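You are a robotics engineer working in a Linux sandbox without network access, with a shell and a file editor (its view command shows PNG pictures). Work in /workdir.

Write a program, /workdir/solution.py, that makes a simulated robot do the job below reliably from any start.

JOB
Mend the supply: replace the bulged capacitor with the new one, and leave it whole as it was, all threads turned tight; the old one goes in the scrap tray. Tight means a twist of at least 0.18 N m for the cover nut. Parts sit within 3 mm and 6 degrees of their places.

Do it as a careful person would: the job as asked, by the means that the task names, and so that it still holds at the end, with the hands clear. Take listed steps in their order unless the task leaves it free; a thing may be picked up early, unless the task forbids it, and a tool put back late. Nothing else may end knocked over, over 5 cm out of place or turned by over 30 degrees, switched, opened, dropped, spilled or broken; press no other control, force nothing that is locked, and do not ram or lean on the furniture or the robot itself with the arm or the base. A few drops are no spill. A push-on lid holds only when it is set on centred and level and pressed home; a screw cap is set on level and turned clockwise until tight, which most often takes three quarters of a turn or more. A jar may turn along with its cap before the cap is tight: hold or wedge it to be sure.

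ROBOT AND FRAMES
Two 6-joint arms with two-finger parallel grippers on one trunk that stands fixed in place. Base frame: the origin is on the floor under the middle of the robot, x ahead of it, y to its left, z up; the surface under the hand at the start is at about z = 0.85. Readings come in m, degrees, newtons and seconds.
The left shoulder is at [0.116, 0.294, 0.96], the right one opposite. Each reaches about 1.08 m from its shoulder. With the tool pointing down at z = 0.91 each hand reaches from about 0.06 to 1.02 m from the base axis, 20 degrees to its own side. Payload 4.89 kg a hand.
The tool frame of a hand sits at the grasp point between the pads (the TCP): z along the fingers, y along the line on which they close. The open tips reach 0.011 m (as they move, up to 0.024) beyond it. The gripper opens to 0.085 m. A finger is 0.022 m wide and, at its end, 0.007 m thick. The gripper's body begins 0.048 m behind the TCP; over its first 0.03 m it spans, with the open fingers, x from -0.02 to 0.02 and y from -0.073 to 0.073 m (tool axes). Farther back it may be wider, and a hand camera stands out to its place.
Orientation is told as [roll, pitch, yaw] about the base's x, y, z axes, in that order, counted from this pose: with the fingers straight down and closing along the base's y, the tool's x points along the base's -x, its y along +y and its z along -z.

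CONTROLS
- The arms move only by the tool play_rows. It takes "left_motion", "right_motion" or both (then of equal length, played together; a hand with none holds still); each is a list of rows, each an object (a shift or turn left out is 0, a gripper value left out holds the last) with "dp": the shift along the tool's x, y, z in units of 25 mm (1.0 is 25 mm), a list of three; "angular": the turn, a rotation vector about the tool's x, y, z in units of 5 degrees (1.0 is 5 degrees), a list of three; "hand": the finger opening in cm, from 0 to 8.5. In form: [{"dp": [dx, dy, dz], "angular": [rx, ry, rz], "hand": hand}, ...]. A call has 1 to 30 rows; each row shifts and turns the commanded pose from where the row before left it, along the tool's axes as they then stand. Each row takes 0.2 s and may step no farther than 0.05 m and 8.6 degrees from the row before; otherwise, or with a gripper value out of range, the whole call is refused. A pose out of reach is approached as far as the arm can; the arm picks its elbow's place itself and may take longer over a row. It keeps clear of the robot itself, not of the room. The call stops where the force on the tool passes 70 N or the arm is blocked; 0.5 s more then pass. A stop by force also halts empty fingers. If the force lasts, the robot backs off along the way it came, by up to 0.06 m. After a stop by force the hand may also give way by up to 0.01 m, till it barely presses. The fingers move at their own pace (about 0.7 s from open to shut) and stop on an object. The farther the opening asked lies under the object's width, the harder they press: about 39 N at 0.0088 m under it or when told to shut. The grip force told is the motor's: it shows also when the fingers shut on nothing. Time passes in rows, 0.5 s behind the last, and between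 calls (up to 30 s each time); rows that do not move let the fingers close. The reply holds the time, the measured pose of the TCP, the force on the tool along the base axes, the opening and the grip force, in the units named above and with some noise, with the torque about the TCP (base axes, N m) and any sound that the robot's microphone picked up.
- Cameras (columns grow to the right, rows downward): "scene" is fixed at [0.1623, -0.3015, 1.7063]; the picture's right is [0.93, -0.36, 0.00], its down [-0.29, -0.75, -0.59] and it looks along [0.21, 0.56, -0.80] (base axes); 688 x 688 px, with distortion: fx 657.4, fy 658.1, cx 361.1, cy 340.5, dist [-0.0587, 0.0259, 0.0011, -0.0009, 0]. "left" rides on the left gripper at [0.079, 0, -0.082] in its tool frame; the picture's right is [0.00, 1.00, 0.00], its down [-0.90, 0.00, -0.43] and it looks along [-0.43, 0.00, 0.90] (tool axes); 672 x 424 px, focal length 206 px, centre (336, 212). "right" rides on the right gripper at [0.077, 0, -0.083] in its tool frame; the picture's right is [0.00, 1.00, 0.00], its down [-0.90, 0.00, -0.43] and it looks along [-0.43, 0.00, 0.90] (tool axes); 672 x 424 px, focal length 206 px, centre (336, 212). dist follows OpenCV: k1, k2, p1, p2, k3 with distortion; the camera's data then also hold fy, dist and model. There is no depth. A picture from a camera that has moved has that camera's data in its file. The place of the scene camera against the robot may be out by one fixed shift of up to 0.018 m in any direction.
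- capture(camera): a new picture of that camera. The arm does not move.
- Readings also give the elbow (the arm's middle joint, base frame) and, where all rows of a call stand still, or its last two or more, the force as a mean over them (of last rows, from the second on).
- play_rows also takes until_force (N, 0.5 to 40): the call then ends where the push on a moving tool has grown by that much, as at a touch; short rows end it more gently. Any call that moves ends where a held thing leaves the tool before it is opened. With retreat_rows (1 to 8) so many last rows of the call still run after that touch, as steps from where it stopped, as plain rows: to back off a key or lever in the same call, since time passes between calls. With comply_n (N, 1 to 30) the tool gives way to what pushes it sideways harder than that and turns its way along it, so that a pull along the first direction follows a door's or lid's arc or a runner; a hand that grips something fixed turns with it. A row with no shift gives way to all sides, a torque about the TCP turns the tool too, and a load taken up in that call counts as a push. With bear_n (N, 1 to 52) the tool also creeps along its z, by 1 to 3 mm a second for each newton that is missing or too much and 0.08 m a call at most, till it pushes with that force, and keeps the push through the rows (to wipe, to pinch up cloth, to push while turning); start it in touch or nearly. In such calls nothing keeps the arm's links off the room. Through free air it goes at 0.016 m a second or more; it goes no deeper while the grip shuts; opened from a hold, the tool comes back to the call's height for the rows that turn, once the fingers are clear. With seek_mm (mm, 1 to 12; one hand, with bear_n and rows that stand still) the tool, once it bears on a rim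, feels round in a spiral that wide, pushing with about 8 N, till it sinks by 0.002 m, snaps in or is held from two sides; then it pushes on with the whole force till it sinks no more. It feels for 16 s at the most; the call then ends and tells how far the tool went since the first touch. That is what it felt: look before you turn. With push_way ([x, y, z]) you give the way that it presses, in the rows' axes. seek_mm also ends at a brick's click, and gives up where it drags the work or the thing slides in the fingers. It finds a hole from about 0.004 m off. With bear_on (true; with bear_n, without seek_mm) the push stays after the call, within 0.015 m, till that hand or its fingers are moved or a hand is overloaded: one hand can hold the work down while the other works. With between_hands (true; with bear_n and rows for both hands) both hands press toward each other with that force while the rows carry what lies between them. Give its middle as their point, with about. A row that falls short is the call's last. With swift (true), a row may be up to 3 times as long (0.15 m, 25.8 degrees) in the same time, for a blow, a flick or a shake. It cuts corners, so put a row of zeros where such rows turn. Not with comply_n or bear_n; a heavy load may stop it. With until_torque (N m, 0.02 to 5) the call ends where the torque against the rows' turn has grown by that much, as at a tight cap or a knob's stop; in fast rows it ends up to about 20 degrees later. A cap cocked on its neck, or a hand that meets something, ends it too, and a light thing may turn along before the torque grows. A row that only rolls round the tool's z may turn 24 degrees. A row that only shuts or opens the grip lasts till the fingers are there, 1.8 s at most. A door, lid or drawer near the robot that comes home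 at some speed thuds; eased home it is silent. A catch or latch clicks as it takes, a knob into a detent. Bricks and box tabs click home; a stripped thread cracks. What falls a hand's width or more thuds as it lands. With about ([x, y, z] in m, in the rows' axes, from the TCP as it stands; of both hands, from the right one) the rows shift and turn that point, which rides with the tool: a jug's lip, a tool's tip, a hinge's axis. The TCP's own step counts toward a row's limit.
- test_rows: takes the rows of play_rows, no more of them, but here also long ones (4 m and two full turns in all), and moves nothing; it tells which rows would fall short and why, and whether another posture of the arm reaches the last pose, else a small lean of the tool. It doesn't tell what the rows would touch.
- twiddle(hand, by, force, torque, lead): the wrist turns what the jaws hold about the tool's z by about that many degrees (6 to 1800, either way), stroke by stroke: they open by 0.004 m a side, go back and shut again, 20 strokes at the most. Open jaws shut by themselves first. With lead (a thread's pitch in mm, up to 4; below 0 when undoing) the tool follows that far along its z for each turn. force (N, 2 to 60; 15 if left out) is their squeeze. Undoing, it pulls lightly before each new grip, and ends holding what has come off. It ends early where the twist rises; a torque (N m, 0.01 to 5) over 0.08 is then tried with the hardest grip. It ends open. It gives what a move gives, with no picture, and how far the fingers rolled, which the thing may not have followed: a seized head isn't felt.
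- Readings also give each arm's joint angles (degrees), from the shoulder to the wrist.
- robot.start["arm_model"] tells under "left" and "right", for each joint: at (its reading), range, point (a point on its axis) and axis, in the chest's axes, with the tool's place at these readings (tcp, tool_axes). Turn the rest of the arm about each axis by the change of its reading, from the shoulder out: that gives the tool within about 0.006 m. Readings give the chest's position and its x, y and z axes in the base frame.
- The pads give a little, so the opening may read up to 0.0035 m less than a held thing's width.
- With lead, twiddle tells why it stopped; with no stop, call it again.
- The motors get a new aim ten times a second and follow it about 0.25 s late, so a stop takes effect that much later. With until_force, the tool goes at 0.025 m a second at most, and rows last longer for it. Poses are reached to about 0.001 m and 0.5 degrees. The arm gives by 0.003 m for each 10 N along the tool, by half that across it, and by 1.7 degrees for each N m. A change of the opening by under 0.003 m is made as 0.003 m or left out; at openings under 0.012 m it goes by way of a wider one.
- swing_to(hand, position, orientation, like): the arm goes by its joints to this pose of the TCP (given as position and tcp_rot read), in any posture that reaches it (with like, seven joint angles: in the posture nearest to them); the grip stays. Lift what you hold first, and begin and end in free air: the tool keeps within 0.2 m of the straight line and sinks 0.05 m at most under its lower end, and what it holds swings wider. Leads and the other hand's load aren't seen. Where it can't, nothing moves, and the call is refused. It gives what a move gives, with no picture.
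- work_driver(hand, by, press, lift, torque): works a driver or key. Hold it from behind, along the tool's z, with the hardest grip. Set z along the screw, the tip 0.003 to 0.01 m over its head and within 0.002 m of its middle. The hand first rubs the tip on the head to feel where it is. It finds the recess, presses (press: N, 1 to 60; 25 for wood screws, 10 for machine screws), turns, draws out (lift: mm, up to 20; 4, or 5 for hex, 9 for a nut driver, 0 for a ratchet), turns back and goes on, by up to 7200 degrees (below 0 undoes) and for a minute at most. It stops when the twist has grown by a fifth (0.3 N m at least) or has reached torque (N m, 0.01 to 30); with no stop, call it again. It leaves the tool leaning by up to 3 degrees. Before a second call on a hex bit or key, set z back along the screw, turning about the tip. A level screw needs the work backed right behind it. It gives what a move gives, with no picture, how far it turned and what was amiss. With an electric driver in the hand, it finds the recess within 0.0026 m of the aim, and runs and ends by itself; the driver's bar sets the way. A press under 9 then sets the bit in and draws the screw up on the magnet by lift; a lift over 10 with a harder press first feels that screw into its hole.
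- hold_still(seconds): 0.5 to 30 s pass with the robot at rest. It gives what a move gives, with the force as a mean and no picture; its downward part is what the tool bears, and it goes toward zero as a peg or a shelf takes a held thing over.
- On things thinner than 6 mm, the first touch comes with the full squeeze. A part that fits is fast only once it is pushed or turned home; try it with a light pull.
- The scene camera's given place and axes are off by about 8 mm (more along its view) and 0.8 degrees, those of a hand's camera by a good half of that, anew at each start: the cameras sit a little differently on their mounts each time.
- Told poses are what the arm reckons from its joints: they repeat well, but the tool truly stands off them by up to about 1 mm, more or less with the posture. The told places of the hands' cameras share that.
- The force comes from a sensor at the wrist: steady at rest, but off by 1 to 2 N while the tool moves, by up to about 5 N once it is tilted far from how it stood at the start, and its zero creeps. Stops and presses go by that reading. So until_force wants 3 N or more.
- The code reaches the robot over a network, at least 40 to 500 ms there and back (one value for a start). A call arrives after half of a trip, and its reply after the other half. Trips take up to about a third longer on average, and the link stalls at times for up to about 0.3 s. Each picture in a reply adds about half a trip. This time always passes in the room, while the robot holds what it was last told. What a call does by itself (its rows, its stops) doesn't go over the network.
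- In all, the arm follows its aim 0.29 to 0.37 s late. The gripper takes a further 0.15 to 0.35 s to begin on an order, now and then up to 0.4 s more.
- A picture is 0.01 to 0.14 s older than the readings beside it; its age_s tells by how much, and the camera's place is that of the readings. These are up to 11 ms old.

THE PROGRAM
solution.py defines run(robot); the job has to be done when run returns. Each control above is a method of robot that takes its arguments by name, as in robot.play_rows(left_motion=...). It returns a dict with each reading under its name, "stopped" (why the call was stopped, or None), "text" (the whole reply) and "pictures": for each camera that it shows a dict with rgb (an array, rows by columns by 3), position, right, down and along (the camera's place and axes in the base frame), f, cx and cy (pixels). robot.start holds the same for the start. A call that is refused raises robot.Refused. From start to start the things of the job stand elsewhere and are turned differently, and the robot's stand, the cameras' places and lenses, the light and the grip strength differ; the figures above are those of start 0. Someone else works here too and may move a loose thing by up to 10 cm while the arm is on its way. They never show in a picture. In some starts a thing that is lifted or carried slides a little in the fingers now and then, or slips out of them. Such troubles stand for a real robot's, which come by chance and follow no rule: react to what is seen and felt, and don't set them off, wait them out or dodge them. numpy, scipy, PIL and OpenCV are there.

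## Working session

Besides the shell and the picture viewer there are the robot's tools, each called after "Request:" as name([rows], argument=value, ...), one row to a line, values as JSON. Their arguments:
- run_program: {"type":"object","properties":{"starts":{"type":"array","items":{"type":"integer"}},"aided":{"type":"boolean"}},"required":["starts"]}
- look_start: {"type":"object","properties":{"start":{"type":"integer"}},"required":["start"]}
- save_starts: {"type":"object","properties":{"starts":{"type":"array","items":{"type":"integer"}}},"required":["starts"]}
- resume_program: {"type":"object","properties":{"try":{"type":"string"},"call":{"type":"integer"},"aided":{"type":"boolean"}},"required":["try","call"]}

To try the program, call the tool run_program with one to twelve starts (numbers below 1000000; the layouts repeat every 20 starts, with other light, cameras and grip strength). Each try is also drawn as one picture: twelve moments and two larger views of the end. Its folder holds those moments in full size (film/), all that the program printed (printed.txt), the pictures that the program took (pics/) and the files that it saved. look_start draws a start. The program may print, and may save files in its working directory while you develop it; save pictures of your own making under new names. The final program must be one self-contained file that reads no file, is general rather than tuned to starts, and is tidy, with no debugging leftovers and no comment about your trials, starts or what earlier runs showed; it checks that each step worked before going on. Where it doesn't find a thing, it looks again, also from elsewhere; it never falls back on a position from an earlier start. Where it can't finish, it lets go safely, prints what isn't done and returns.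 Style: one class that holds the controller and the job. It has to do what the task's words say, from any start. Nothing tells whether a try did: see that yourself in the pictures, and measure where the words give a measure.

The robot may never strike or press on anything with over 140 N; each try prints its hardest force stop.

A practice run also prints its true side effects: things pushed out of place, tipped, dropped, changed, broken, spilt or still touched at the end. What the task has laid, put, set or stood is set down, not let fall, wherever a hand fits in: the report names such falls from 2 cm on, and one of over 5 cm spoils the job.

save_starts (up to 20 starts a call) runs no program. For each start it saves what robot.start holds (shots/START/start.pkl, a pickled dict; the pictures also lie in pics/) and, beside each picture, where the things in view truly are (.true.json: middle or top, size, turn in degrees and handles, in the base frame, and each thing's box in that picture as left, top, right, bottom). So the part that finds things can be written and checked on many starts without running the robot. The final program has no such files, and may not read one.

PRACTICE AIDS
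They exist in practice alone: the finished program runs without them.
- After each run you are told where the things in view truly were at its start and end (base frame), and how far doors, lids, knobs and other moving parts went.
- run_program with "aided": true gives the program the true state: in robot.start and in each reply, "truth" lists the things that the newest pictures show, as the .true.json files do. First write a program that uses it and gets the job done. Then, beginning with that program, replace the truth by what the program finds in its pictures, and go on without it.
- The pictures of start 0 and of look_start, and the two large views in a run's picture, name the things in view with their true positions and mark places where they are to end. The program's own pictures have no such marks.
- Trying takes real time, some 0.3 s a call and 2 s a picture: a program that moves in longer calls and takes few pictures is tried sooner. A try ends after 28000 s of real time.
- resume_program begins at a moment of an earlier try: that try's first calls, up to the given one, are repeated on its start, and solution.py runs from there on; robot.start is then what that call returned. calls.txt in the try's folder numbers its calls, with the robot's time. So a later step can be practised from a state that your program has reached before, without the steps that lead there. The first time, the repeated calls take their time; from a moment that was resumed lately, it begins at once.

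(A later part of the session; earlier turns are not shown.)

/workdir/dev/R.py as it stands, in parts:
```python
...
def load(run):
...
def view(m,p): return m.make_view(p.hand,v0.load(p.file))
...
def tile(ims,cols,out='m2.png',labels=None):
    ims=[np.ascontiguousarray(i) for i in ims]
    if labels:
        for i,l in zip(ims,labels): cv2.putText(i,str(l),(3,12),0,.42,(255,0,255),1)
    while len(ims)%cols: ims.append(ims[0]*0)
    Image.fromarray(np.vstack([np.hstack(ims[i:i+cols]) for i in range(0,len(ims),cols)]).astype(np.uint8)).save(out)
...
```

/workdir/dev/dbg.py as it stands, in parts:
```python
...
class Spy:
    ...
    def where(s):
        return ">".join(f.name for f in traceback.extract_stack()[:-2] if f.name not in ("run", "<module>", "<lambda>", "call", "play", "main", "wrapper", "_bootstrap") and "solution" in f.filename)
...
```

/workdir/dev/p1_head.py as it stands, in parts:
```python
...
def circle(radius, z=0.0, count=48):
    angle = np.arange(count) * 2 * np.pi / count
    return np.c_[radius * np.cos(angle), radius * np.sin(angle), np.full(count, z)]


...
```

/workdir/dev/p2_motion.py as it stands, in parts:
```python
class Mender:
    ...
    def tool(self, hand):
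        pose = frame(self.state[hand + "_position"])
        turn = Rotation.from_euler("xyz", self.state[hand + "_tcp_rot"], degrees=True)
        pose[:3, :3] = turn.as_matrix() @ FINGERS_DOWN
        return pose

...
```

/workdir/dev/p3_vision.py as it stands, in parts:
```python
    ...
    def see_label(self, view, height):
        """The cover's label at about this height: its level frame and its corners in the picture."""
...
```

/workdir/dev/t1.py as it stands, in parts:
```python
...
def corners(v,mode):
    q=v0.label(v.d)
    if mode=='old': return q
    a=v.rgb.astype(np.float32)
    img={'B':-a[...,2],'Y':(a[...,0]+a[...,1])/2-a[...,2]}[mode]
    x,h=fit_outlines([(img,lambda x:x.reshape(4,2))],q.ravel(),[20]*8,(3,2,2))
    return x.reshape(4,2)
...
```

```bash
cd /workdir && cat dev/p4_job.py dev/dbg.py dev/R.py dev/lg.py dev/ed.py
```

```text
    # Finding the supply

    def at(self, hand, x, y, z):
        """A point of the supply's frame, as this arm reckons it."""
        return apply(self.supply[hand], (x, y, z))

    def easy_yaw(self, hand, position, yaw):
        """Of the two yaws that close the fingers on the same line, the one that suits the wrist."""
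        return min((yaw, yaw + 180), key=lambda option: abs(self.wrist(hand, position, option)))

    def find_supply(self):
        height = self.table + COVER_HEIGHT
        views = [self.make_view(hand, self.robot.start["pictures"][hand]) for hand in ("right", "left")]
        label = self.see_label(views[0], height) or self.see_label(views[1], height)
        self.rest("left")
        for x, y in [(0.35, 0.0), (0.5, 0.0), (0.35, -0.25), (0.5, -0.25), (0.35, 0.2), (0.5, 0.2), (0.65, 0.0)]:
            if label is None:
                label = self.see_label(self.look_down_on("right", np.array([x, y, self.table]), 0.38), height)
        if label is None:
            raise RuntimeError("the supply is not to be seen")
        self.rest("right")
        self.calibrate("left", label.pose[:3, 3])
        self.rest("left")
        self.calibrate("right", label.pose[:3, 3])
        self.table = self.supply["right"][2, 3] - COVER_HEIGHT

    def calibrate(self, hand, middle):
        """See the label from all round; that gives both its place and how the camera sits on the hand."""
        side, sights = SIDE[hand], []
        stations = [((0.05, 0.10, 0.16), 0, 0), ((0.06, 0.0, 0.07), 0, 0), ((0.04, -0.03, 0.08), 0, -30),
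                    ((0.04, 0.03, 0.10), 0, 25), ((0.0, 0.05, 0.08), 90, 0), ((0.0, -0.05, 0.08), -90, 0),
                    ((-0.05, 0.0, 0.09), -170, 0)]
        self.mount[hand] = np.eye(4)
        for offset, yaw, lean in stations:
            self.move(hand, tool_pose(middle + np.multiply(offset, (1, side, 1)), yaw * side, (lean * side, 0, 0)))
            view = self.look(hand)
            label = self.see_label(view, middle[2])
            if label:
                sights.append((view, label))
        if len(sights) < 5:
            raise RuntimeError("the label on the cover is not seen well")
        guess = sights[0][1].pose

        def misses(x):
            corners = apply(guess @ frame(x[6:9], x[9] * UP), rectangle(LABEL))
            for view, _ in sights:
                view.pose = view.told @ frame(x[:3], x[3:6])
            return np.concatenate([(project(view, corners) - label.corners).ravel() for view, label in sights])

        scale = [0.001] * 3 + [0.5] * 3 + [0.001] * 3 + [0.5]
        fit = least_squares(misses, np.zeros(10), x_scale=scale, loss="soft_l1", f_scale=0.4)
        if np.median(np.abs(fit.fun)) > 0.5:
            raise RuntimeError("the views of the label do not agree")
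        self.mount[hand] = frame(fit.x[:3], fit.x[3:6])
        self.supply[hand] = guess @ frame(fit.x[6:9], fit.x[9] * UP)

    def survey(self):
        """A wide picture of the table on the right of the supply."""
        return self.look_down_on("right", self.at("right", -0.02, -0.27, -COVER_HEIGHT), 0.36, opening=0.085)

    def choose_spots(self):
        view, taken = self.survey(), []
        for middle, _ in self.see_lying(view, self.at("right", 0, 0, 0), 0.4)[:1]:
            self.new_at = middle
            taken.append((middle, (0.045, 0.045)))
        for name, half, size in ((STUDS[0], (0.05, 0.045), (0.02, 0.02)), (STUDS[1], (0.05, 0.045), (0.02, 0.02)),
                                 ("cover", (0.07, 0.125), (0.03, 0.1))):
            self.spots[name] = self.free_spot(view, half, taken)
            taken.append((self.spots[name], size))

    # The nuts

    def nut_grip(self, bottom, wrist):
        """The pose that takes a nut standing on this point."""
        return tool_pose(bottom + (TIP + 0.002) * UP, self.heading("right", bottom) + wrist)

    def twist(self, angle, rate=24.0, **limits):
        """Turn the right hand clockwise by an angle. True if that was stopped."""
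        count = max(int(np.ceil(abs(angle) / rate)), 1)
        return self.play("right", [{"angular": [0, 0, angle / count / 5]}] * count, **limits)

    def regrip(self, bottom, wrist):
        """Open round a nut, wind the wrist back and take the nut again."""
        hand = "right"
        self.held[hand] = None
        now = self.wrist(hand, bottom, yaw_and_lean(self.aim[hand])[0])
        count = max(int(np.ceil(abs(now - wrist) / 24)), 1)
        self.play(hand, [{"hand": 3.6}] + self.rows_to(hand, self.nut_grip(bottom, now), 0.003)
                  + [{"angular": [0, 0, (now - wrist) / count / 5]}] * count)
        self.grasp(hand, "nut", 2 * NUT_RADIUS)

    def take_off_nut(self, stud):
        hand, seat = "right", self.at("right", 0, stud, 0)
        grip = self.nut_grip(seat, -144)
        self.travel(hand, raised(grip, 0.03), opening=0.04)
        self.look(hand)
        if self.feel(hand, grip, step=0.003):
            raise RuntimeError("something is in the way of a nut")
        self.grasp(hand, "nut", 2 * NUT_RADIUS)
        for stroke in range(1, 17):
            self.twist(-288)
            if stroke >= 7 and not self.feel(hand, raised(self.aim[hand], 0.009), step=0.0015):
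                break
            self.regrip(seat + min(0.8 * stroke * NUT_PITCH, 0.0045) * UP, -144)
        else:
            raise RuntimeError("a nut does not come off")
        spot = self.nut_grip(self.spots[stud], 0)
        spot = tool_pose(spot[:3, 3], yaw_and_lean(self.aim[hand])[0] - 60)
        self.travel(hand, raised(spot, 0.04), height=0.12)
        self.look(hand)
        self.lower(hand, spot)
        self.release(hand)
        self.rise(hand, 0.07)
        self.look(hand)

    def put_on_nut(self, stud):
        hand, seat = "right", self.at("right", 0, stud, 0)
        view = self.look_down_on(hand, self.spots[stud], 0.2, opening=0.06)
        nuts = self.see_nuts(view, self.spots[stud], 0.13)
        if not nuts:
            raise RuntimeError("a nut is not to be seen")
        bottom = nuts[0][:3, 3] - NUT_HEIGHT * UP
        grip = tool_pose(bottom + (TIP + 0.002) * UP, 0)
        self.move(hand, raised(grip, 0.035), opening=0.045)
        nuts = self.see_nuts(self.look(hand), bottom, 0.03)
        if not nuts:
            raise RuntimeError("a nut is no longer where it was")
        grip[:2, 3] = nuts[0][:2, 3]
        if self.feel(hand, grip, step=0.003):
            raise RuntimeError("something is in the way of a nut")
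        self.grasp(hand, "nut", 2 * NUT_RADIUS)
        self.look(hand)
        goal = self.nut_grip(seat + 0.0045 * UP, 144)
        self.travel(hand, raised(goal, 0.02), height=0.12)
        self.look(hand)
        if self.lower(hand, goal) > 0.0025:
            raise RuntimeError("a nut did not go onto its stud")
        self.move(hand, raised(self.aim[hand], -0.0008))
        self.tighten(seat)
        self.release(hand)
        self.rise(hand, 0.135)
        self.look(hand)

    def tighten(self, seat):
        hand = "right"
        for stroke in range(1, 15):
            stopped = self.twist(288, until_torque=0.1)
            while stopped:
                torque = abs(self.state[hand + "_moment"][2])
                if torque >= 0.25:
                    return
                left = self.wrist(hand, seat, yaw_and_lean(self.aim[hand])[0]) + 165
                stopped = left > 6 and self.twist(min(left, 60), rate=3, until_torque=max(0.28 - torque, 0.04))
            self.regrip(seat + max(0.004 - 0.8 * stroke * NUT_PITCH, 0) * UP, 144)
        raise RuntimeError("a nut does not get tight")

    # The cover

    def grip_cover(self, pose):
        """Come down round the cover with open fingers; gives the label's pose as seen from there."""
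        hand = "right"
        grip = tool_pose(pose[:3, 3] + 0.001 * UP, self.easy_yaw(hand, pose[:3, 3], bearing(pose[:3, 1])))
        self.travel(hand, raised(grip, 0.035), opening=0.068)
        if self.feel(hand, grip, step=0.003):
            raise RuntimeError("something is in the way of the cover")
        view = self.look(hand)
        label = self.see_label(view, pose[2, 3])
        if label is None:
            raise RuntimeError("the cover is no longer where it was")
        self.grasp(hand, "cover", COVER[0])
        return self.fit_label(view, label, pose, [0.003, 0.003, 0.002, 0.01, 0.01, 3])

    def take_off_cover(self):
        hand = "right"
        self.cover_home = self.grip_cover(self.supply[hand])
        goal = self.aim[hand].copy()
        goal[:3, 3] = self.spots["cover"] + (COVER[2] + 0.001) * UP
        self.move(hand, raised(self.aim[hand], 0.02), step=0.005)
        self.travel(hand, raised(goal, 0.04), height=0.12)
        self.look(hand)
        self.lower(hand, goal)
        self.release(hand, 0.02)
        self.rise(hand, 0.135)

    def put_on_cover(self):
        hand = "right"
        view = self.look_down_on(hand, self.spots["cover"], 0.25, opening=0.068)
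        label = self.see_label(view, self.table + COVER[2])
        if label is None:
            raise RuntimeError("the cover is not to be seen")
        pose = self.grip_cover(label.pose)
        in_hand = np.linalg.inv(self.tool(hand)) @ pose
        self.travel(hand, raised(self.cover_home @ np.linalg.inv(in_hand), 0.02), height=0.12)
        view = self.look(hand)
        guess = view.tool @ in_hand
        label = self.see_label(view, guess[2, 3])
        if label is None:
            raise RuntimeError("the cover is not seen in the hand")
        in_hand = np.linalg.inv(view.tool) @ self.fit_label(view, label, guess, [0.003, 0.003, 0.003, 3, 0.3, 2])
        if self.lower(hand, self.cover_home @ np.linalg.inv(in_hand)) > 0.0025:
            raise RuntimeError("the cover did not go onto its studs")
        self.release(hand, 0.02)
        self.rise(hand, 0.135)
        self.look(hand)

    # The capacitors

    def find_tray(self):
        hand = "left"
        for y in (0.22, 0.35, 0.0, -0.25):
            if self.tray is None:
                self.tray = self.see_tray(self.look_down_on(hand, self.at(hand, 0, y, -COVER_HEIGHT), 0.36))
        if self.tray is None:
            raise RuntimeError("the scrap tray is not to be seen")

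    def scrap_old(self):
        hand = "left"
        self.rest("right")
        self.find_tray()
        view = self.look_down_on(hand, self.at(hand, 0, 0, CAN_TOP), 0.16)
        top = np.r_[circle(0.003, count=12), circle(0.006, count=24), circle(0.009, count=36)]
        tops = [project(view, apply(self.supply[hand], top + (0, y, CAN_TOP))) for y in SOCKETS]
        brown = [np.mean(sample(view.yellow / (view.grey + 20), pixels)) for pixels in tops]
        self.socket = SOCKETS[int(np.argmax(brown))]
        middle = self.at(hand, 0, self.socket, CAN_TOP)
        grip = tool_pose(middle - 0.001 * UP, self.easy_yaw(hand, middle, bearing(self.supply[hand][:3, 1])))
        self.travel(hand, raised(grip, 0.04), opening=0.042)
        if self.feel(hand, grip, step=0.003):
            raise RuntimeError("something is in the way of the old capacitor")
        self.grasp(hand, "old capacitor", 2 * CAN_RADIUS)
        self.look(hand)
        self.move(hand, raised(grip, 0.03), step=0.002)
        self.rise(hand, 0.14)
        view = self.look_down_on(hand, self.tray[:3, 3] - (0.02, 0, 0), 0.23)
        tray = self.see_tray(view)
        if tray is None:
            raise RuntimeError("the scrap tray is no longer where it was")
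        middle = tray[:3, 3] + (CAN_LENGTH + PIN_LENGTH - 0.001) * UP
        goal = tool_pose(middle, self.easy_yaw(hand, middle, bearing(tray[:3, 0])))
        self.travel(hand, raised(goal, 0.035))
        self.look(hand)
        self.lower(hand, goal, beyond=0.008)
        self.release(hand)
        self.rise(hand, 0.135)
        self.look_down_on(hand, tray[:3, 3] - (0.02, 0, 0), 0.23)
        view = self.look_down_on(hand, self.at(hand, 0, self.socket, CAN_TOP - CAN_LENGTH), 0.16)
        strip = np.array([(0.0115, y, 0) for y in np.linspace(-0.009, 0.009, 10)])
        seats = [self.supply[hand] @ frame((0, self.socket, CAN_TOP), turn * UP) for turn in (0, 90, 180, 270)]
        self.seat = max(seats, key=lambda seat: np.median(
            sample(view.grey, project(view, apply(seat, strip - CAN_LENGTH * UP)))))
        self.rest(hand)

    def pick_new(self):
        """Take the lying capacitor by its pin end. Gives the frame of its top in the tool's frame."""
        hand = "right"
        for _ in range(4):
            found = self.see_lying(self.survey(), self.at(hand, 0, 0, 0), 0.4)
            if not found:
                raise RuntimeError("the new capacitor is not to be seen")
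            middle, along = found[0]
            yaw = self.easy_yaw(hand, middle, along + 90)
            view = self.look_down_on(hand, middle, 0.2, yaw)
            found = self.see_lying(view, middle, 0.05)
            if not found:
                continue
            middle, along = found[0]
            blue = []
            for turn in (0, 180):
                end = frame(middle, (along + turn) * UP) @ frame((CAN_LENGTH / 2, 0, 0), (0, 90, 0))
                side = self.look_down_on(hand, middle + 0.12 * toward(along + turn), 0.2, yaw)
                face = apply(end, np.r_[circle(0.004, count=12), circle(0.0075, count=24)])
                blue.append(np.median(sample(side.blue / (side.grey + 20), project(side, face))))
            along += 180 * int(np.argmax(blue))
            origin = frame(middle + 0.012 * toward(along), along * UP)
            bare, _, _ = self.bare_table(view, origin, (0.013, 0.045), 0.001, 0.42)
            taken = np.flatnonzero((~bare).sum(0) >= 2) - 45
            gaps = [min([abs(k) for k in taken if k * sign >= 15] + [45]) / 1000 - CAN_RADIUS for sign in (1, -1)]
            self.note("gaps", gaps, "blue", blue, middle, along)
            if min(gaps) < 0.009 and max(gaps) > 0.022:
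                self.roll_aside(middle, origin[:3, 1] * np.sign(gaps[0] - gaps[1]))
                continue
            room = np.clip((np.array(gaps) - 0.008) / 2, 0.0015, 0.01)
            position = origin[:3, 3] + origin[:3, 1] * (room[0] - room[1]) / 2
            position[2] = self.table + TIP + 0.003
            wrist = np.clip(self.wrist(hand, position, along + 180), -172, 172)
            grip = tool_pose(position, self.heading(hand, position) + wrist)
            self.move(hand, raised(grip, 0.08), opening=2 * CAN_RADIUS + room.sum())
            self.move(hand, raised(grip, 0.04))
            self.look(hand)
            if self.feel(hand, grip, step=0.002):
                self.note("blocked", self.tool(hand)[2, 3] - grip[2, 3])
                self.rise(hand, 0.135)
                continue
            self.grasp(hand, "new capacitor", 2 * CAN_RADIUS)
            return frame((0.008 - CAN_LENGTH, 0, self.tool(hand)[2, 3] - middle[2]), (0, -90, 0))
        raise RuntimeError("the new capacitor cannot be taken")

    def roll_aside(self, middle, away):
        """Roll the lying capacitor under the shut fingertips, to make room for a finger."""
        hand = "right"
        start = tool_pose(middle - 0.006 * away + (CAN_RADIUS + TIP) * UP, self.easy_yaw(hand, middle, bearing(away)))
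        self.travel(hand, raised(start, 0.03), opening=0)
        if abs(self.lower(hand, start)) < 0.003:
            pressed = raised(self.tool(hand), -0.001)
            self.move(hand, pressed)
            self.move(hand, frame(0.026 * away) @ pressed, step=0.002)
        self.move(hand, raised(self.aim[hand], 0.01), step=0.002)

    def hand_over(self, in_right):
        """Pass the capacitor to the left hand, which takes its top. Gives its frame in that tool's frame."""
        place = self.at("right", 0.0, -0.24, 0.08 - COVER_HEIGHT)
        self.rise("right", 0.12)
        self.move("right", tool_pose(place + 0.04 * UP, 90))
        self.move("right", tool_pose(place, 90, (45, 0, 0)))
        can = self.tool("right") @ in_right
        grip = tool_pose(apply(can, 0.0068 * UP), 0, (-45, 0, 0))
        self.move("left", grip @ frame(-0.15 * UP), opening=0.05)
        self.move("left", grip @ frame(-0.045 * UP))
        can = self.fit_new(self.look("left"), can, [0.002, 0.002, 0.002, 2, 2, 0.01], 0.012)
        if can is None:
            raise RuntimeError("the new capacitor is not seen in the right hand")
        stripe = np.linalg.inv(grip) @ can
        wrist = self.wrist("left", self.seat[:3, 3], yaw_and_lean(self.seat @ np.linalg.inv(stripe))[0])
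        grip = tool_pose(apply(can, 0.0068 * UP), np.clip(wrist, -160, 160) - wrist, (-45, 0, 0))
        if self.feel("left", grip, step=0.004):
            raise RuntimeError("the left hand cannot reach round the new capacitor")
        self.look("left")
        self.grasp("left", "new capacitor", 2 * CAN_RADIUS)
        self.release("right", 0.02)
        self.move("right", self.aim["right"] @ frame(-0.07 * UP))
        self.look("left")
        self.rest("right")

    def held_new(self):
        """The frame of the capacitor's top in the left tool's frame."""
        view = self.look("left")
        guess = view.tool @ frame(0.0068 * UP, (180, 0, 0))
        can = self.fit_new(view, guess, [0.002, 0.0005, 0.002, 0.3, 1, 0.01], 0.008)
        if can is None:
            raise RuntimeError("the new capacitor is not seen in the left hand")
        self.note("held", show6(np.linalg.inv(guess) @ can))
        return np.linalg.inv(view.tool) @ can

    def fit_in_new(self):
        hand = "left"
        self.hand_over(self.pick_new())
        goal = self.seat @ np.linalg.inv(self.held_new())
        self.rise(hand, 0.15)
        self.move(hand, raised(goal, self.table + 0.15 - goal[2, 3]))
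        self.look(hand)
        self.move(hand, raised(goal, 0.02))
        goal = self.seat @ np.linalg.inv(self.held_new())
        self.lower(hand, raised(goal, PIN_LENGTH), beyond=0.009)
        self.sounds = ""
        for force in (10, 20, 30, 40):
            self.feel(hand, raised(self.aim[hand], -0.025), force)
            if self.tool(hand)[2, 3] < goal[2, 3] + 0.002:
                break
        self.look(hand)
        self.release(hand, 0.008)
        self.rise(hand, 0.135)
        self.look_down_on(hand, self.seat[:3, 3], 0.16)
        self.rest(hand)

    # The whole job

    def note(self, *things):
        pass

    def run(self):
        steps = [("find the supply", self.find_supply), ("choose places", self.choose_spots),
                 ("take off the first nut", lambda: self.take_off_nut(STUDS[0])),
                 ("take off the second nut", lambda: self.take_off_nut(STUDS[1])),
                 ("take off the cover", self.take_off_cover),
                 ("scrap the old capacitor", self.scrap_old),
                 ("fit the new capacitor", self.fit_in_new),
                 ("put on the cover", self.put_on_cover),
                 ("put on the first nut", lambda: self.put_on_nut(STUDS[1])),
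                 ("put on the second nut", lambda: self.put_on_nut(STUDS[0]))]
        for name, step in steps:
            self.note("STEP", name)
            try:
                step()
            except (RuntimeError, self.robot.Refused) as trouble:
                print(f"Not done: {name}: {trouble}")
                return
        self.rest("right")
        print("done")


def run(robot):
    Mender(robot).run()


# ---- development logging ----
import pickle, traceback, sys, time
np.set_printoptions(precision=4, suppress=True, linewidth=220)
class Spy:
    def __init__(s, robot):
        s.r = robot; s.start = robot.start; s.Refused = robot.Refused; s.n = 0; s.log = open("log.txt", "w"); s.rec = []; s.m = None
    def where(s):
        return ">".join(f.name for f in traceback.extract_stack()[:-2] if f.name not in ("run", "<module>", "<lambda>", "call", "play", "main", "wrapper", "_bootstrap") and "solution" in f.filename)
    def __getattr__(s, name):
        def call(**k):
            o = getattr(s.r, name)(**k); s.n += 1
            h = k.get("camera") or ("left" if "left_motion" in k else "right")
            if name == "capture":
                s.log.write(f"{s.n} PIC {h} {s.where()}\n")
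            else:
                x = {a: b for a, b in k.items() if "motion" not in a}
                s.log.write(f"{s.n} t{o['time_s']:.0f} {h[0]} {s.where()} {x} p{o[h+'_position']} r{o[h+'_tcp_rot']} F{o[h+'_force']} M{o[h+'_moment']} w{o[h+'_grip_width']} g{o[h+'_gripper_force']} j7 {o[h+'_joint angles'][6]} {'STOP '+str(o['stopped'])[:60] if o['stopped'] else ''} {o.get('heard') or ''}\n")
            s.log.flush()
            s.rec.append(dict(n=s.n, name=name, hand=h, where=s.where(), o={a: b for a, b in o.items() if a not in ("pictures",)}))
            return o
        return call
def run(robot):
    spy = Spy(robot); m = Mender(spy); spy.m = m
    def note(*a):
        spy.log.write("NOTE " + " ".join(str(np.round(x, 4)) if isinstance(x, (float, list, np.ndarray)) else str(x) for x in a) + "\n")
    m.note = note
    try:
        m.run()
    except Exception:
        traceback.print_exc(file=sys.stdout)
    keep = {k: v for k, v in m.__dict__.items() if k not in ("robot", "state", "note")}
    pickle.dump(dict(rec=spy.rec, m=keep, truth=robot.start.get("truth")), open("rec.pkl", "wb"))
    spy.log.close()
def show6(T):
    y = bearing(T[:3, 0]); T = T @ frame(turn=-y * UP)
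    return np.round(np.r_[T[:3,3]*1e3, Rotation.from_matrix(T[:3,:3]).as_rotvec(degrees=True)[:2], y], 2)
import glob, json, time, pickle, sys, os, re
os.chdir('/workdir/dev')
exec(''.join(open(f).read() for f in ('p1_head.py','p2_motion.py','p3_vision.py','p4_job.py')))
import v0
from PIL import Image
np.set_printoptions(precision=2,suppress=True,linewidth=200)
def load(run):
    d=pickle.load(open(f'../runs/{run}/rec.pkl','rb')); s=int(run.split('start')[1])
    st=pickle.load(open(f'../shots/{s%20}/start.pkl','rb'))
    m=Mender(SimpleNamespace(start=st)); m.__dict__.update(d['m']); m.truth0=d['truth']; m.rec=d['rec']
    fs=[f for f in sorted(glob.glob(f'../runs/{run}/pics/*.png'),key=lambda f:int(os.path.basename(f).split('_')[0])) if not os.path.basename(f).startswith('000')]
    caps=[r for r in d['rec'] if r['name']=='capture']
    assert len(fs)==len(caps),(len(fs),len(caps))
    P=[SimpleNamespace(n=r['n'],where=r['where'],hand=r['hand'],file=f,truth=r['o'].get('truth')) for r,f in zip(caps,fs)]
    return m,P
def view(m,p): return m.make_view(p.hand,v0.load(p.file))
def toolat(m,n,h):
    r=[r for r in m.rec if r['n']<=n and r['name']!='capture'][-1]; m.state.update(r['o']); return m.tool(h)
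def crop(v,uv,half=45,s=4,draw=()):
    u,w=int(uv[0]),int(uv[1]); im=cv2.copyMakeBorder(v.rgb,half,half,half,half,0)[w:w+2*half,u:u+2*half]
    im=cv2.resize(im,None,fx=s,fy=s,interpolation=cv2.INTER_CUBIC)
    for pts,col in draw:
        for q in (np.atleast_2d(pts)-[u-half,w-half]+.5)*s: cv2.circle(im,(int(q[0]),int(q[1])),1,col,-1)
    return im
def tile(ims,cols,out='m2.png',labels=None):
    ims=[np.ascontiguousarray(i) for i in ims]
    if labels:
        for i,l in zip(ims,labels): cv2.putText(i,str(l),(3,12),0,.42,(255,0,255),1)
    while len(ims)%cols: ims.append(ims[0]*0)
    Image.fromarray(np.vstack([np.hstack(ims[i:i+cols]) for i in range(0,len(ims),cols)]).astype(np.uint8)).save(out)
def show6(T): return np.r_[T[:3,3]*1e3,Rotation.from_matrix(T[:3,:3]).as_rotvec(degrees=True)]
import sys,re
f=sys.argv[1]; a=int(sys.argv[2]); b=int(sys.argv[3]); pat=sys.argv[4] if len(sys.argv)>4 else ''
last=0
for l in open(f'/workdir/runs/{f}/log.txt'):
    m=re.match(r'(\d+) ',l)
    if m: last=int(m.group(1))
    if not a<=last<=b or not re.search(pat,l): continue
    l=re.sub(r'p\[(.*?)\]',lambda m:'p '+' '.join('%.1f'%(float(x)*1000) for x in m.group(1).split(',')),l)
    l=re.sub(r' \S*>(\w+>\w+) ',r' \1 ',l); l=re.sub(r" t\d+ "," ",l).replace('{} ','').replace(',','').replace("{'until_",'{').replace("': ",'=')
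    l=re.sub(r'stopped in row (\d+) \(\w+ hand\): ',r'\1 ',l); l=re.sub(r' g[\d.]+ j7 \S+','',l).replace('the force on the tool changed','')
    print(l.rstrip())
def sub(f,a,b,cnt=1):
    s=open(f).read(); assert a in s,(f,a); open(f,'w').write(s.replace(a,b) if cnt==0 else s.replace(a,b,cnt))
def between(f,a,b,new):
    s=open(f).read(); i=s.index(a); j=s.index(b,i); open(f,'w').write(s[:i]+new+s[j:])
```

```bash
cd /workdir && cat dev/build.sh && cat dev/p1_head.py dev/p2_motion.py
```

```text
#!/bin/bash
cd /workdir/dev
cat p1_head.py p2_motion.py p3_vision.py p4_job.py > ../solution.py
[ "$1" = dbg ] && cat dbg.py >> ../solution.py
python3 -m py_compile ../solution.py && python3 -m pyflakes ../solution.py 2>/dev/null; wc -l ../solution.py
"""Replace the bulged capacitor of a power supply with two arms and their hand cameras."""
from types import SimpleNamespace

import cv2
import numpy as np
from scipy.ndimage import map_coordinates
from scipy.optimize import least_squares
from scipy.spatial.transform import Rotation

# Sizes of the parts in metres. The supply's frame lies in the middle of the label on the
# cover, with x toward the top of its lettering and y along the cover.
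LABEL = np.array([0.0195, 0.0953])
COVER = np.array([0.044, 0.194, 0.024])
COVER_HEIGHT = 0.070
STUDS = (-0.082, 0.082)
SOCKETS = (-0.046, 0.0, 0.046)
NUT_RADIUS, NUT_HEIGHT, NUT_BORE, NUT_PITCH = 0.013, 0.016, 0.0025, 0.0007
CAN_RADIUS, CAN_LENGTH, DISC_RADIUS, PIN_LENGTH = 0.0125, 0.040, 0.009, 0.007
CAN_TOP = -0.007
TRAY = np.array([0.110, 0.090, 0.026])
TIP = 0.0238

UP = np.array([0.0, 0.0, 1.0])
FINGERS_DOWN = np.diag([-1.0, 1.0, -1.0])
SIDE = {"left": 1, "right": -1}


def wrap(angle):
    return (angle + 180.0) % 360.0 - 180.0


def frame(position=(0, 0, 0), turn=(0, 0, 0)):
    """A 4 x 4 pose from a position and a rotation vector in degrees."""
    pose = np.eye(4)
    pose[:3, :3] = Rotation.from_rotvec(np.array(turn, float), degrees=True).as_matrix()
    pose[:3, 3] = position
    return pose


def tool_pose(position, yaw, lean=(0, 0, 0)):
    """Fingers down, turned by yaw and then leant by a rotation vector."""
    pose = frame(position, lean) @ frame(turn=yaw * UP)
    pose[:3, :3] = pose[:3, :3] @ FINGERS_DOWN
    return pose


def yaw_and_lean(pose):
    """The inverse of tool_pose."""
    axis = np.cross(-UP, pose[:3, 2])
    sine = np.linalg.norm(axis)
    lean = axis / max(sine, 1e-12) * np.degrees(np.arctan2(sine, -pose[2, 2]))
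    return bearing(-(frame(turn=-lean) @ pose)[:3, 0]), lean


def bearing(vector):
    return float(np.degrees(np.arctan2(vector[1], vector[0])))


def toward(angle):
    return np.array([np.cos(np.radians(angle)), np.sin(np.radians(angle)), 0.0])


def apply(pose, points):
    return np.asarray(points, float) @ pose[:3, :3].T + pose[:3, 3]


def raised(pose, height):
    return frame(height * UP) @ pose


def circle(radius, z=0.0, count=48):
    angle = np.arange(count) * 2 * np.pi / count
    return np.c_[radius * np.cos(angle), radius * np.sin(angle), np.full(count, z)]


def rectangle(size, z=0.0):
    return np.c_[np.array([[-1, -1], [1, -1], [1, 1], [-1, 1]]) * size[:2] / 2, np.full(4, z)]


def project(view, points):
    local = (np.asarray(points, float) - view.pose[:3, 3]) @ view.pose[:3, :3]
    return view.centre + view.f * local[..., :2] / np.maximum(local[..., 2:], 1e-4)


def on_plane(view, pixels, height):
    flat = (np.asarray(pixels, float) - view.centre) / view.f
    ray = np.concatenate([flat, np.ones_like(flat[..., :1])], -1) @ view.pose[:3, :3].T
    return view.pose[:3, 3] + ray * (height - view.pose[2, 3]) / np.minimum(ray[..., 2:], -1e-3)


def sample(image, pixels):
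    return map_coordinates(image, [pixels[..., 1], pixels[..., 0]], order=1, mode="nearest")


def fit_outlines(parts, guess, spread, reaches=(5, 3, 2, 2)):
    """Fit convex outlines to the edges of pictures.

    Each part is an image that is bright inside the outline and a function from the
    parameters to the pixels that the outline encloses. Spread is how far each parameter is
    expected to lie from its guess. Gives the parameters and, for each part, the share of
    its outline that lies on an edge.
    """
    guess, spread = np.array(guess, float), np.array(spread, float)
    scaled = np.zeros(len(guess))
    for reach in reaches:
        marks = [edge_marks(image, shape(guess + scaled * spread), reach) for image, shape in parts]
        weight = np.concatenate([mark.weight for mark in marks])

        def misses(values):
            return np.concatenate([
                ((mark.blend @ shape(guess + values * spread) - mark.edge) * mark.normal).sum(1)
                for mark, (_, shape) in zip(marks, parts)])

        for softness in (reach / 2, reach / 3, reach / 4):
            miss = misses(scaled)
            slope = np.array([misses(scaled + 1e-3 * unit) - miss for unit in np.eye(len(guess))]) * 1e3
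            weighted = slope * weight / (1 + (miss / softness) ** 2)
            scaled -= np.linalg.solve(weighted @ slope.T + np.eye(len(guess)), weighted @ miss + scaled)
    hits = (np.abs(misses(scaled)) < 0.8) & (weight > 0.1)
    ends = np.cumsum([len(mark.weight) for mark in marks])[:-1]
    return guess + scaled * spread, [float(part.mean()) for part in np.split(hits, ends)]


def edge_marks(image, pixels, reach):
    """Search across the hull of these pixels for the places where the image falls off."""
    hull = cv2.convexHull(pixels.astype(np.float32), returnPoints=False).ravel()
    after = np.roll(hull, -1)
    sides = pixels[after] - pixels[hull]
    lengths = np.linalg.norm(sides, axis=1) + 1e-9
    ends = np.cumsum(lengths)
    count = int(np.clip(ends[-1] / 1.5, 16, 240))
    along = (np.arange(count) + 0.5) * ends[-1] / count
    side = np.searchsorted(ends, along)
    share = 1 - (ends[side] - along) / lengths[side]
    blend = np.zeros((count, len(pixels)))
    blend[np.arange(count), hull[side]] = 1 - share
    blend[np.arange(count), after[side]] += share
    points = blend @ pixels
    normal = sides[side][:, ::-1] * [1, -1] / lengths[side, None]
    normal *= np.sign(((points - points.mean(0)) * normal).sum(1))[:, None]
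    steps = np.arange(-reach - 1.5, reach + 1.6, 0.25)
    profile = sample(image, points[:, None] + steps[:, None] * normal[:, None])
    fall, steps = np.maximum(profile[:, :-4] - profile[:, 4:], 0), steps[2:-2]
    peak = steps[4:-4][fall[:, 4:-4].argmax(1)]
    strength = fall[:, 4:-4].max(1)
    crest = np.maximum(fall - 0.5 * strength[:, None], 0) * (np.abs(steps - peak[:, None]) < 1.6)
    offset = (crest * steps).sum(1) / (crest.sum(1) + 1e-9)
    inside = ((points > 2) & (points < np.array(image.shape[::-1]) - 3)).all(1)
    weight = np.minimum(strength / max(np.percentile(strength, 75), 6.0), 1) ** 2 * inside
    return SimpleNamespace(blend=blend, normal=normal, weight=weight,
                           edge=points + offset[:, None] * normal)


class Mender:
    """Controls the robot and does the job."""

    def __init__(self, robot):
        self.robot = robot
        self.state = dict(robot.start)
        self.aim = {hand: self.tool(hand) for hand in SIDE}
        self.held = {hand: None for hand in SIDE}
        self.mount = {hand: np.eye(4) for hand in SIDE}
        self.camera = {
            hand: np.linalg.inv(self.tool(hand)) @ self.told_pose(robot.start["pictures"][hand])
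            for hand in SIDE}
        self.supply = {}
        self.table = 0.85
        self.sounds = ""
        self.studs = {}
        self.spots = {}
        self.cover_home = None
        self.socket = None
        self.tray = None
        self.new_at = None

    # Moving

    def tool(self, hand):
        pose = frame(self.state[hand + "_position"])
        turn = Rotation.from_euler("xyz", self.state[hand + "_tcp_rot"], degrees=True)
        pose[:3, :3] = turn.as_matrix() @ FINGERS_DOWN
        return pose

    def heading(self, hand, position):
        """The yaw at which the wrist is in the middle of its range at this position."""
        arm = self.robot.start["arm_model"][hand]
        first, last = np.array(arm["point"][0]), np.array(arm["point"][-1])
        offset = np.dot(last - first, arm["axis"][1])
        reach = (position - first - self.state["chest position"])[:2]
        return bearing(reach) - np.degrees(np.arcsin(np.clip(offset / np.linalg.norm(reach), -1, 1)))

    def wrist(self, hand, position, yaw):
        return wrap(yaw - self.heading(hand, position))

    def play(self, hand, rows, **limits):
        """Play rows and keep track of the commanded pose. True if the call was stopped."""
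        for first in range(0, len(rows), 30):
            part = rows[first:first + 30]
            reply = self.robot.play_rows(**{hand + "_motion": part}, **limits)
            self.state.update(reply)
            self.sounds += str(reply.get("heard") or "")
            for row in part:
                self.aim[hand] = self.aim[hand] @ frame(
                    np.multiply(row.get("dp", (0, 0, 0)), 0.025), np.multiply(row.get("angular", (0, 0, 0)), 5))
            astray = np.linalg.norm(self.aim[hand][:3, 3] - self.tool(hand)[:3, 3]) > 0.003
            if reply["stopped"] or (astray and np.linalg.norm(self.state[hand + "_force"]) < 4):
                self.aim[hand] = self.tool(hand)
            if reply["stopped"]:
                return True
        return False

    def rows_to(self, hand, goal, step):
        """Rows along a straight line that never take the wrist past the end of its range."""
        start = self.aim[hand]
        (yaw_a, lean_a), (yaw_b, lean_b) = yaw_and_lean(start), yaw_and_lean(goal)
        a, b = start[:3, 3], goal[:3, 3]
        swing = wrap(self.heading(hand, b) - self.heading(hand, a))
        turn = swing + self.wrist(hand, b, yaw_b) - self.wrist(hand, a, yaw_a)
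        angle = abs(turn) + np.linalg.norm(lean_b - lean_a)
        count = int(max(np.ceil(np.linalg.norm(b - a) / step), np.ceil(angle / 8.3), 1))
        rows, last = [], start
        for share in np.arange(1, count + 1) / count:
            pose = tool_pose(a + share * (b - a), yaw_a + share * turn, lean_a + share * (lean_b - lean_a))
            change = np.linalg.inv(last) @ pose
            shift = np.round(change[:3, 3], 4)  # the robot takes shifts in tenths of a millimetre
            angular = Rotation.from_matrix(change[:3, :3]).as_rotvec(degrees=True)
            rows.append({"dp": (shift / 0.025).tolist(), "angular": (angular / 5).tolist()})
            last = last @ frame(shift, angular)
        return rows

    def move(self, hand, goal, opening=None, step=0.03):
        """Go through free air, and make sure that the hand got there with what it holds."""
        rows = self.rows_to(hand, goal, step)
        if opening is not None:
            rows[0]["hand"] = opening * 100
        stopped = self.play(hand, rows)
        self.check_hold(hand)
        if stopped or np.linalg.norm(self.tool(hand)[:3, 3] - goal[:3, 3]) > 0.005:
            raise RuntimeError(f"the {hand} hand did not get to where it was sent")

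    def feel(self, hand, goal, force=4.0, step=0.001):
        """Go toward a pose until something is touched. True on a touch."""
        touched = self.play(hand, self.rows_to(hand, goal, step), until_force=force)
        self.check_hold(hand)
        return touched

    def lower(self, hand, goal, beyond=0.004, force=4.0):
        """Come down on a pose where a touch is due. Gives how far above it the hand stopped."""
        for height, step in ((0.014, 0.004), (-beyond, 0.001)):
            if self.aim[hand][2, 3] > goal[2, 3] + height and self.feel(hand, raised(goal, height), force, step):
                break
        return self.tool(hand)[2, 3] - goal[2, 3]

    def rise(self, hand, height, step=0.02):
        """Go straight up to a height above the table."""
        gain = self.table + height - self.aim[hand][2, 3]
        if gain > 0.002:
            self.move(hand, raised(self.aim[hand], gain), step=step)

    def travel(self, hand, goal, opening=None, height=0.135):
        """Go up to a clear height, across, and down to the goal."""
        self.rise(hand, height)
        short = self.table + height - goal[2, 3]
        self.move(hand, raised(goal, max(short, 0)), opening)
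        if short > 0:
            self.move(hand, goal)

    def rest(self, hand):
        """Take a hand out of the other's way."""
        position = np.array([0.45, 0.48 * SIDE[hand], self.table + 0.3])
        self.rise(hand, 0.18)
        self.move(hand, tool_pose(position, 0), step=0.045)

    def fingers(self, hand, opening):
        self.play(hand, [{"hand": opening * 100}])

    def grasp(self, hand, name, width):
        self.fingers(hand, 0)
        if abs(self.state[hand + "_grip_width"] - width) > 0.0035:
            self.fingers(hand, min(width + 0.012, 0.085))
            raise RuntimeError(f"the grip on the {name} failed")
        self.held[hand] = (name, width)

    def release(self, hand, margin=0.012):
        width = self.held[hand][1]
        self.held[hand] = None
        self.fingers(hand, width + margin)

    def check_hold(self, hand):
        if self.held[hand] and self.state[hand + "_grip_width"] < self.held[hand][1] - 0.006:
            name, self.held[hand] = self.held[hand][0], None
            raise RuntimeError(f"the {name} slipped out of the {hand} hand")
```

View /workdir/dev/m2.png

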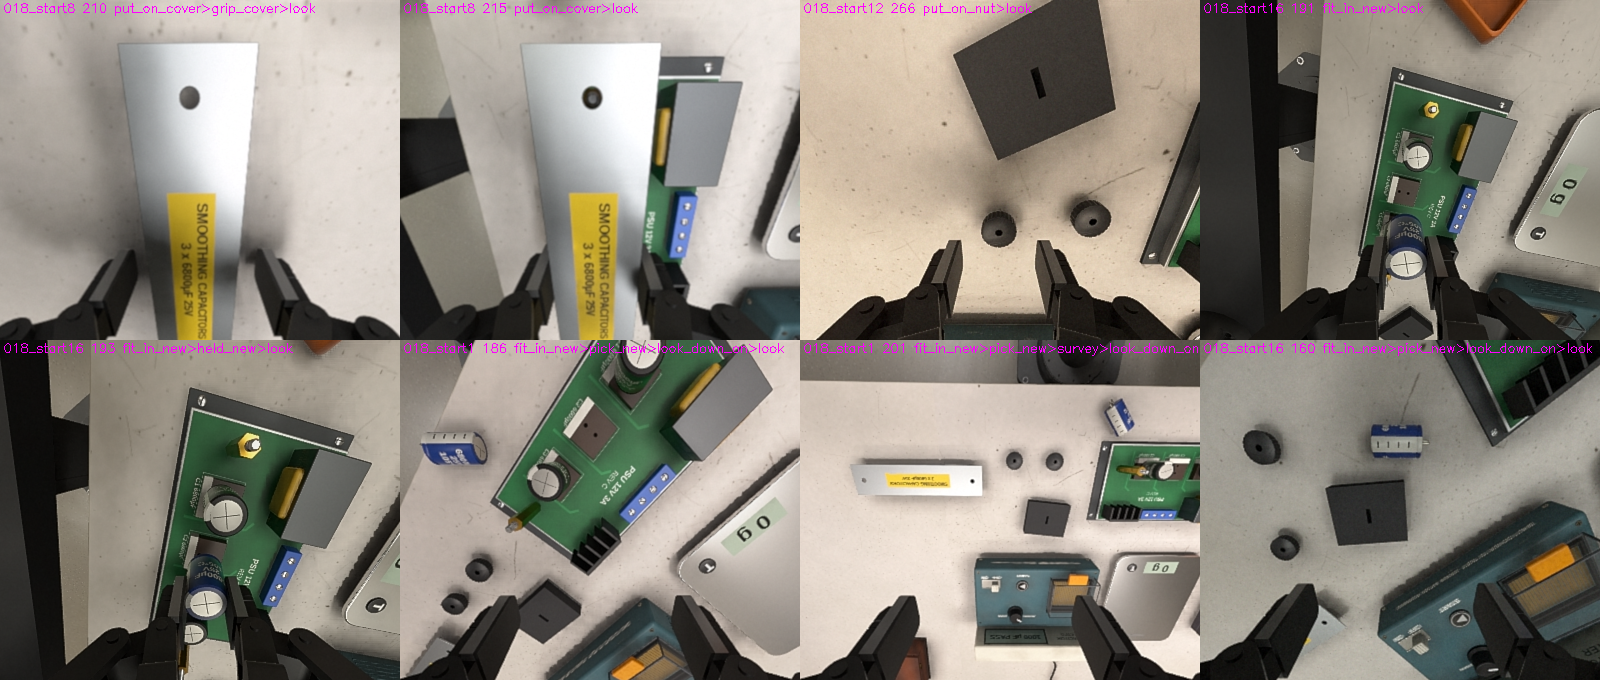

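```bash
cd /workdir && cat dev/t5.py; ls runs/018_start12 runs/018_start12/film; cat runs/018_start12/printed.txt | head; python3 -c "
import sys; sys.path.insert(0,'dev')
from R import *
m,P=load('018_start12')
print([(i,p.n,p.where.split('>')[0],p.hand[0]) for i,p in enumerate(P)])
print(P[-1].truth)
"
```

```text
from R import *
ims=[];lab=[]
def add(run,ns,box=(136,0,536,340)):
    m,P=load(run)
    for n in ns:
        p=[p for p in P if p.n<=n][-1]; v=view(m,p); ims.append(v.rgb[box[1]:box[3],box[0]:box[2]]); lab.append(f'{run} {p.n} {p.where}')
add('018_start8',[210,215]); add('018_start12',[266]); add('018_start16',[191,193]); add('018_start1',[186,201]); add('018_start16',[162])
tile(ims,4,labels=lab)
runs/018_start12:
calls.txt
film
film.png
log.txt
pics
printed.txt
rec.pkl
solution.py

runs/018_start12/film:
00_0s.png
01_32s.png
02_50s.png
03_76s.png
04_111s.png
05_147s.png
06_175s.png
07_227s.png
08_288s.png
09_361s.png
10_428s.png
11_507s.png
Not done: put on the first nut: a nut is no longer where it was
[(0, 4, 'find_supply', 'l'), (1, 6, 'find_supply', 'l'), (2, 8, 'find_supply', 'l'), (3, 10, 'find_supply', 'l'), (4, 12, 'find_supply', 'l'), (5, 14, 'find_supply', 'l'), (6, 16, 'find_supply', 'l'), (7, 20, 'find_supply', 'r'), (8, 22, 'find_supply', 'r'), (9, 24, 'find_supply', 'r'), (10, 26, 'find_supply', 'r'), (11, 28, 'find_supply', 'r'), (12, 30, 'find_supply', 'r'), (13, 32, 'find_supply', 'r'), (14, 34, 'choose_spots', 'r'), (15, 37, 'take_off_nut', 'r'), (16, 67, 'take_off_nut', 'r'), (17, 72, 'take_off_nut', 'r'), (18, 76, 'take_off_nut', 'r'), (19, 106, 'take_off_nut', 'r'), (20, 111, 'take_off_nut', 'r'), (21, 116, 'take_off_cover', 'r'), (22, 122, 'take_off_cover', 'r'), (23, 130, 'scrap_old', 'l'), (24, 132, 'scrap_old', 'l'), (25, 137, 'scrap_old',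 'l'), (26, 141, 'scrap_old', 'l'), (27, 144, 'scrap_old', 'l'), (28, 150, 'scrap_old', 'l'), (29, 153, 'scrap_old', 'l'), (30, 157, 'fit_in_new', 'r'), (31, 160, 'fit_in_new', 'r'), (32, 164, 'fit_in_new', 'r'), (33, 168, 'fit_in_new', 'r'), (34, 179, 'fit_in_new', 'r'), (35, 182, 'fit_in_new', 'r'), (36, 186, 'fit_in_new', 'r'), (37, 190, 'fit_in_new', 'r'), (38, 193, 'fit_in_new', 'r'), (39, 197, 'fit_in_new', 'r'), (40, 200, 'fit_in_new', 'r'), (41, 204, 'fit_in_new', 'r'), (42, 208, 'fit_in_new', 'r'), (43, 211, 'fit_in_new', 'r'), (44, 219, 'fit_in_new', 'l'), (45, 221, 'fit_in_new', 'l'), (46, 225, 'fit_in_new', 'l'), (47, 228, 'fit_in_new', 'l'), (48, 231, 'fit_in_new', 'l'), (49, 233, 'fit_in_new', 'l'), (50, 239, 'fit_in_new', 'l'), (51, 243, 'fit_in_new', 'l'), (52, 247, 'put_on_cover', 'r'), (53, 251, 'put_on_cover', 'r'), (54, 256, 'put_on_cover', 'r'), (55, 261, 'put_on_cover', 'r'), (56, 264, 'put_on_nut', 'r'), (57, 266, 'put_on_nut', 'r')]
[{'name': 'capacitor cover', 'centre': [0.417, -0.041, 0.908], 'size': [0.194, 0.044, 0.024], 'yaw': -90.0, 'tilt': 0, 'foot_top_z': [0.896, 0.92]}, {'name': 'smoothing capacitor', 'centre': [0.416, 0.006, 0.89], 'size': [0.025, 0.025, 0.047], 'yaw': -90.0, 'tilt': 0, 'foot_top_z': [0.866, 0.913]}, {'name': 'new capacitor', 'centre': [0.416, -0.04, 0.89], 'size': [0.025, 0.025, 0.047], 'yaw': -90.0, 'tilt': 0, 'foot_top_z': [0.866, 0.913]}, {'name': 'smoothing capacitor', 'centre': [0.416, -0.086, 0.89], 'size': [0.025, 0.025, 0.047], 'yaw': -90.0, 'tilt': 0, 'foot_top_z': [0.866, 0.913]}, {'name': 'cover nut', 'centre': [0.464, -0.275, 0.858], 'size': [0.026, 0.026, 0.016], 'yaw': -4.0, 'tilt': 0, 'foot_top_z': [0.85, 0.866]}, {'name': 'cover nut', 'centre': [0.455, -0.208, 0.858], 'size': [0.026, 0.026, 0.016], 'yaw':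 -4.0, 'tilt': 0, 'foot_top_z': [0.85, 0.866]}, {'name': 'bulged capacitor', 'centre': [0.43, 0.191, 0.867], 'size': [0.025, 0.025, 0.047], 'yaw': -9.0, 'tilt': 90, 'foot_top_z': [0.854, 0.879]}, {'name': 'scrap tray', 'top': [0.434, 0.211, 0.854], 'size': [0.1, 0.08], 'yaw': -99.0}, {'name': 'small foam holder', 'centre': [0.372, -0.255, 0.86], 'size': [0.07, 0.056, 0.02], 'yaw': -66.0, 'tilt': 0, 'foot_top_z': [0.85, 0.87]}, {'name': 'tester start key', 'centre': [0.608, -0.265, 0.902], 'handles': [[0.608, -0.265, 0.903]], 'moves': 'slides', 'axis': [0.0, 0.0, -1.0], 'now': -0.0, 'shut_open': [0.0, 0.002]}, {'name': 'tester switch', 'centre': [0.605, -0.313, 0.908], 'handles': [[0.605, -0.313, 0.91]], 'moves': 'slides', 'axis': [0.0, -1.0, 0.0], 'now': 0.0, 'shut_open': [0.0, 0.014]}, {'name': 'tester cover', 'centre': [0.614, -0.178, 0.92], 'handles': [[0.578, -0.178, 0.923]], 'moves': 'turns', 'axis': [0.0, 1.0, 0.0], 'pivot': [0.663, -0.178, 0.904], 'now': -0.0, 'shut_open': [0.0, 100.0]}, {'name': 'tester dial', 'centre': [0.668, -0.275, 0.909], 'handles': [[0.668, -0.275, 0.913]], 'moves': 'turns', 'axis': [0.0, 0.0, -1.0], 'pivot': [0.668, -0.275, 0.9], 'now': 0.0, 'shut_open': [0.0, 120.0]}, {'name': 'capacitor tester', 'centre': [0.66, -0.24, 0.9], 'size': [0.22, 0.17, 0.1], 'yaw': -90.0, 'tilt': 0, 'foot_top_z': [0.85, 0.95]}, {'name': 'parts scale tare button', 'centre': [0.589, -0.055, 0.869], 'handles': [[0.589, -0.055, 0.871]], 'moves': 'slides', 'axis': [0.0, 0.0, -1.0], 'now': -0.0, 'shut_open': [0.0, 0.002]}, {'name': '1000 microfarad 16 volt radial capacitor', 'centre': [0.62, 0.401, 0.86], 'size': [0.021, 0.013, 0.013], 'yaw': 0.0, 'tilt': 0, 'foot_top_z': [0.854, 0.867]}]
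```

```bash
cd /workdir/dev && cat > t6.py <<'E'
from R import *
ims=[];lab=[]
for run in ('018_start8','018_start12'):
    m,P=load(run)
    for p in P:
        if 'cover' in p.where and 'look_down' not in p.where:
            v=view(m,p); l=m.see_label(v,v.tool[2,3])
            if l is None: print(run,p.n,p.where,'none'); continue
            print(run,p.n,p.where,l.corners.ravel())
            ims.append(v.rgb[:,200:472].copy()); lab.append(f'{run} {p.n}')
            for c in l.corners: cv2.circle(ims[-1],(int(round(c[0]-200)),int(round(c[1]))),2,(255,0,0),1)
tile(ims,5,labels=lab)
E
python3 t6.py
```

```text
018_start8 116 take_off_cover>grip_cover>look [349.98 191.83 301.54 192.3  312.61 342.53 345.29 342.47]
018_start8 122 take_off_cover>look [353.24 191.75 305.19 191.77 315.52 342.08 347.77 342.32]
018_start8 210 put_on_cover>grip_cover>look [313.72 343.7  347.01 343.46 351.1  193.29 302.67 192.83]
018_start8 215 put_on_cover>look [315.8  343.38 348.31 343.26 353.48 192.92 304.88 192.85]
018_start12 116 take_off_cover>grip_cover>look [357.46 187.68 310.41 187.62 317.53 335.58 349.55 335.57]
018_start12 122 take_off_cover>look [357.45 183.63 312.74 183.75 319.13 328.21 349.87 328.21]
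018_start12 251 put_on_cover>grip_cover>look [318.15 333.71 349.6  333.52 357.18 189.64 311.42 189.54]
018_start12 256 put_on_cover>look [318.86 333.58 350.14 333.54 358.   189.6  312.16 189.48]
018_start12 261 put_on_cover>look none
```

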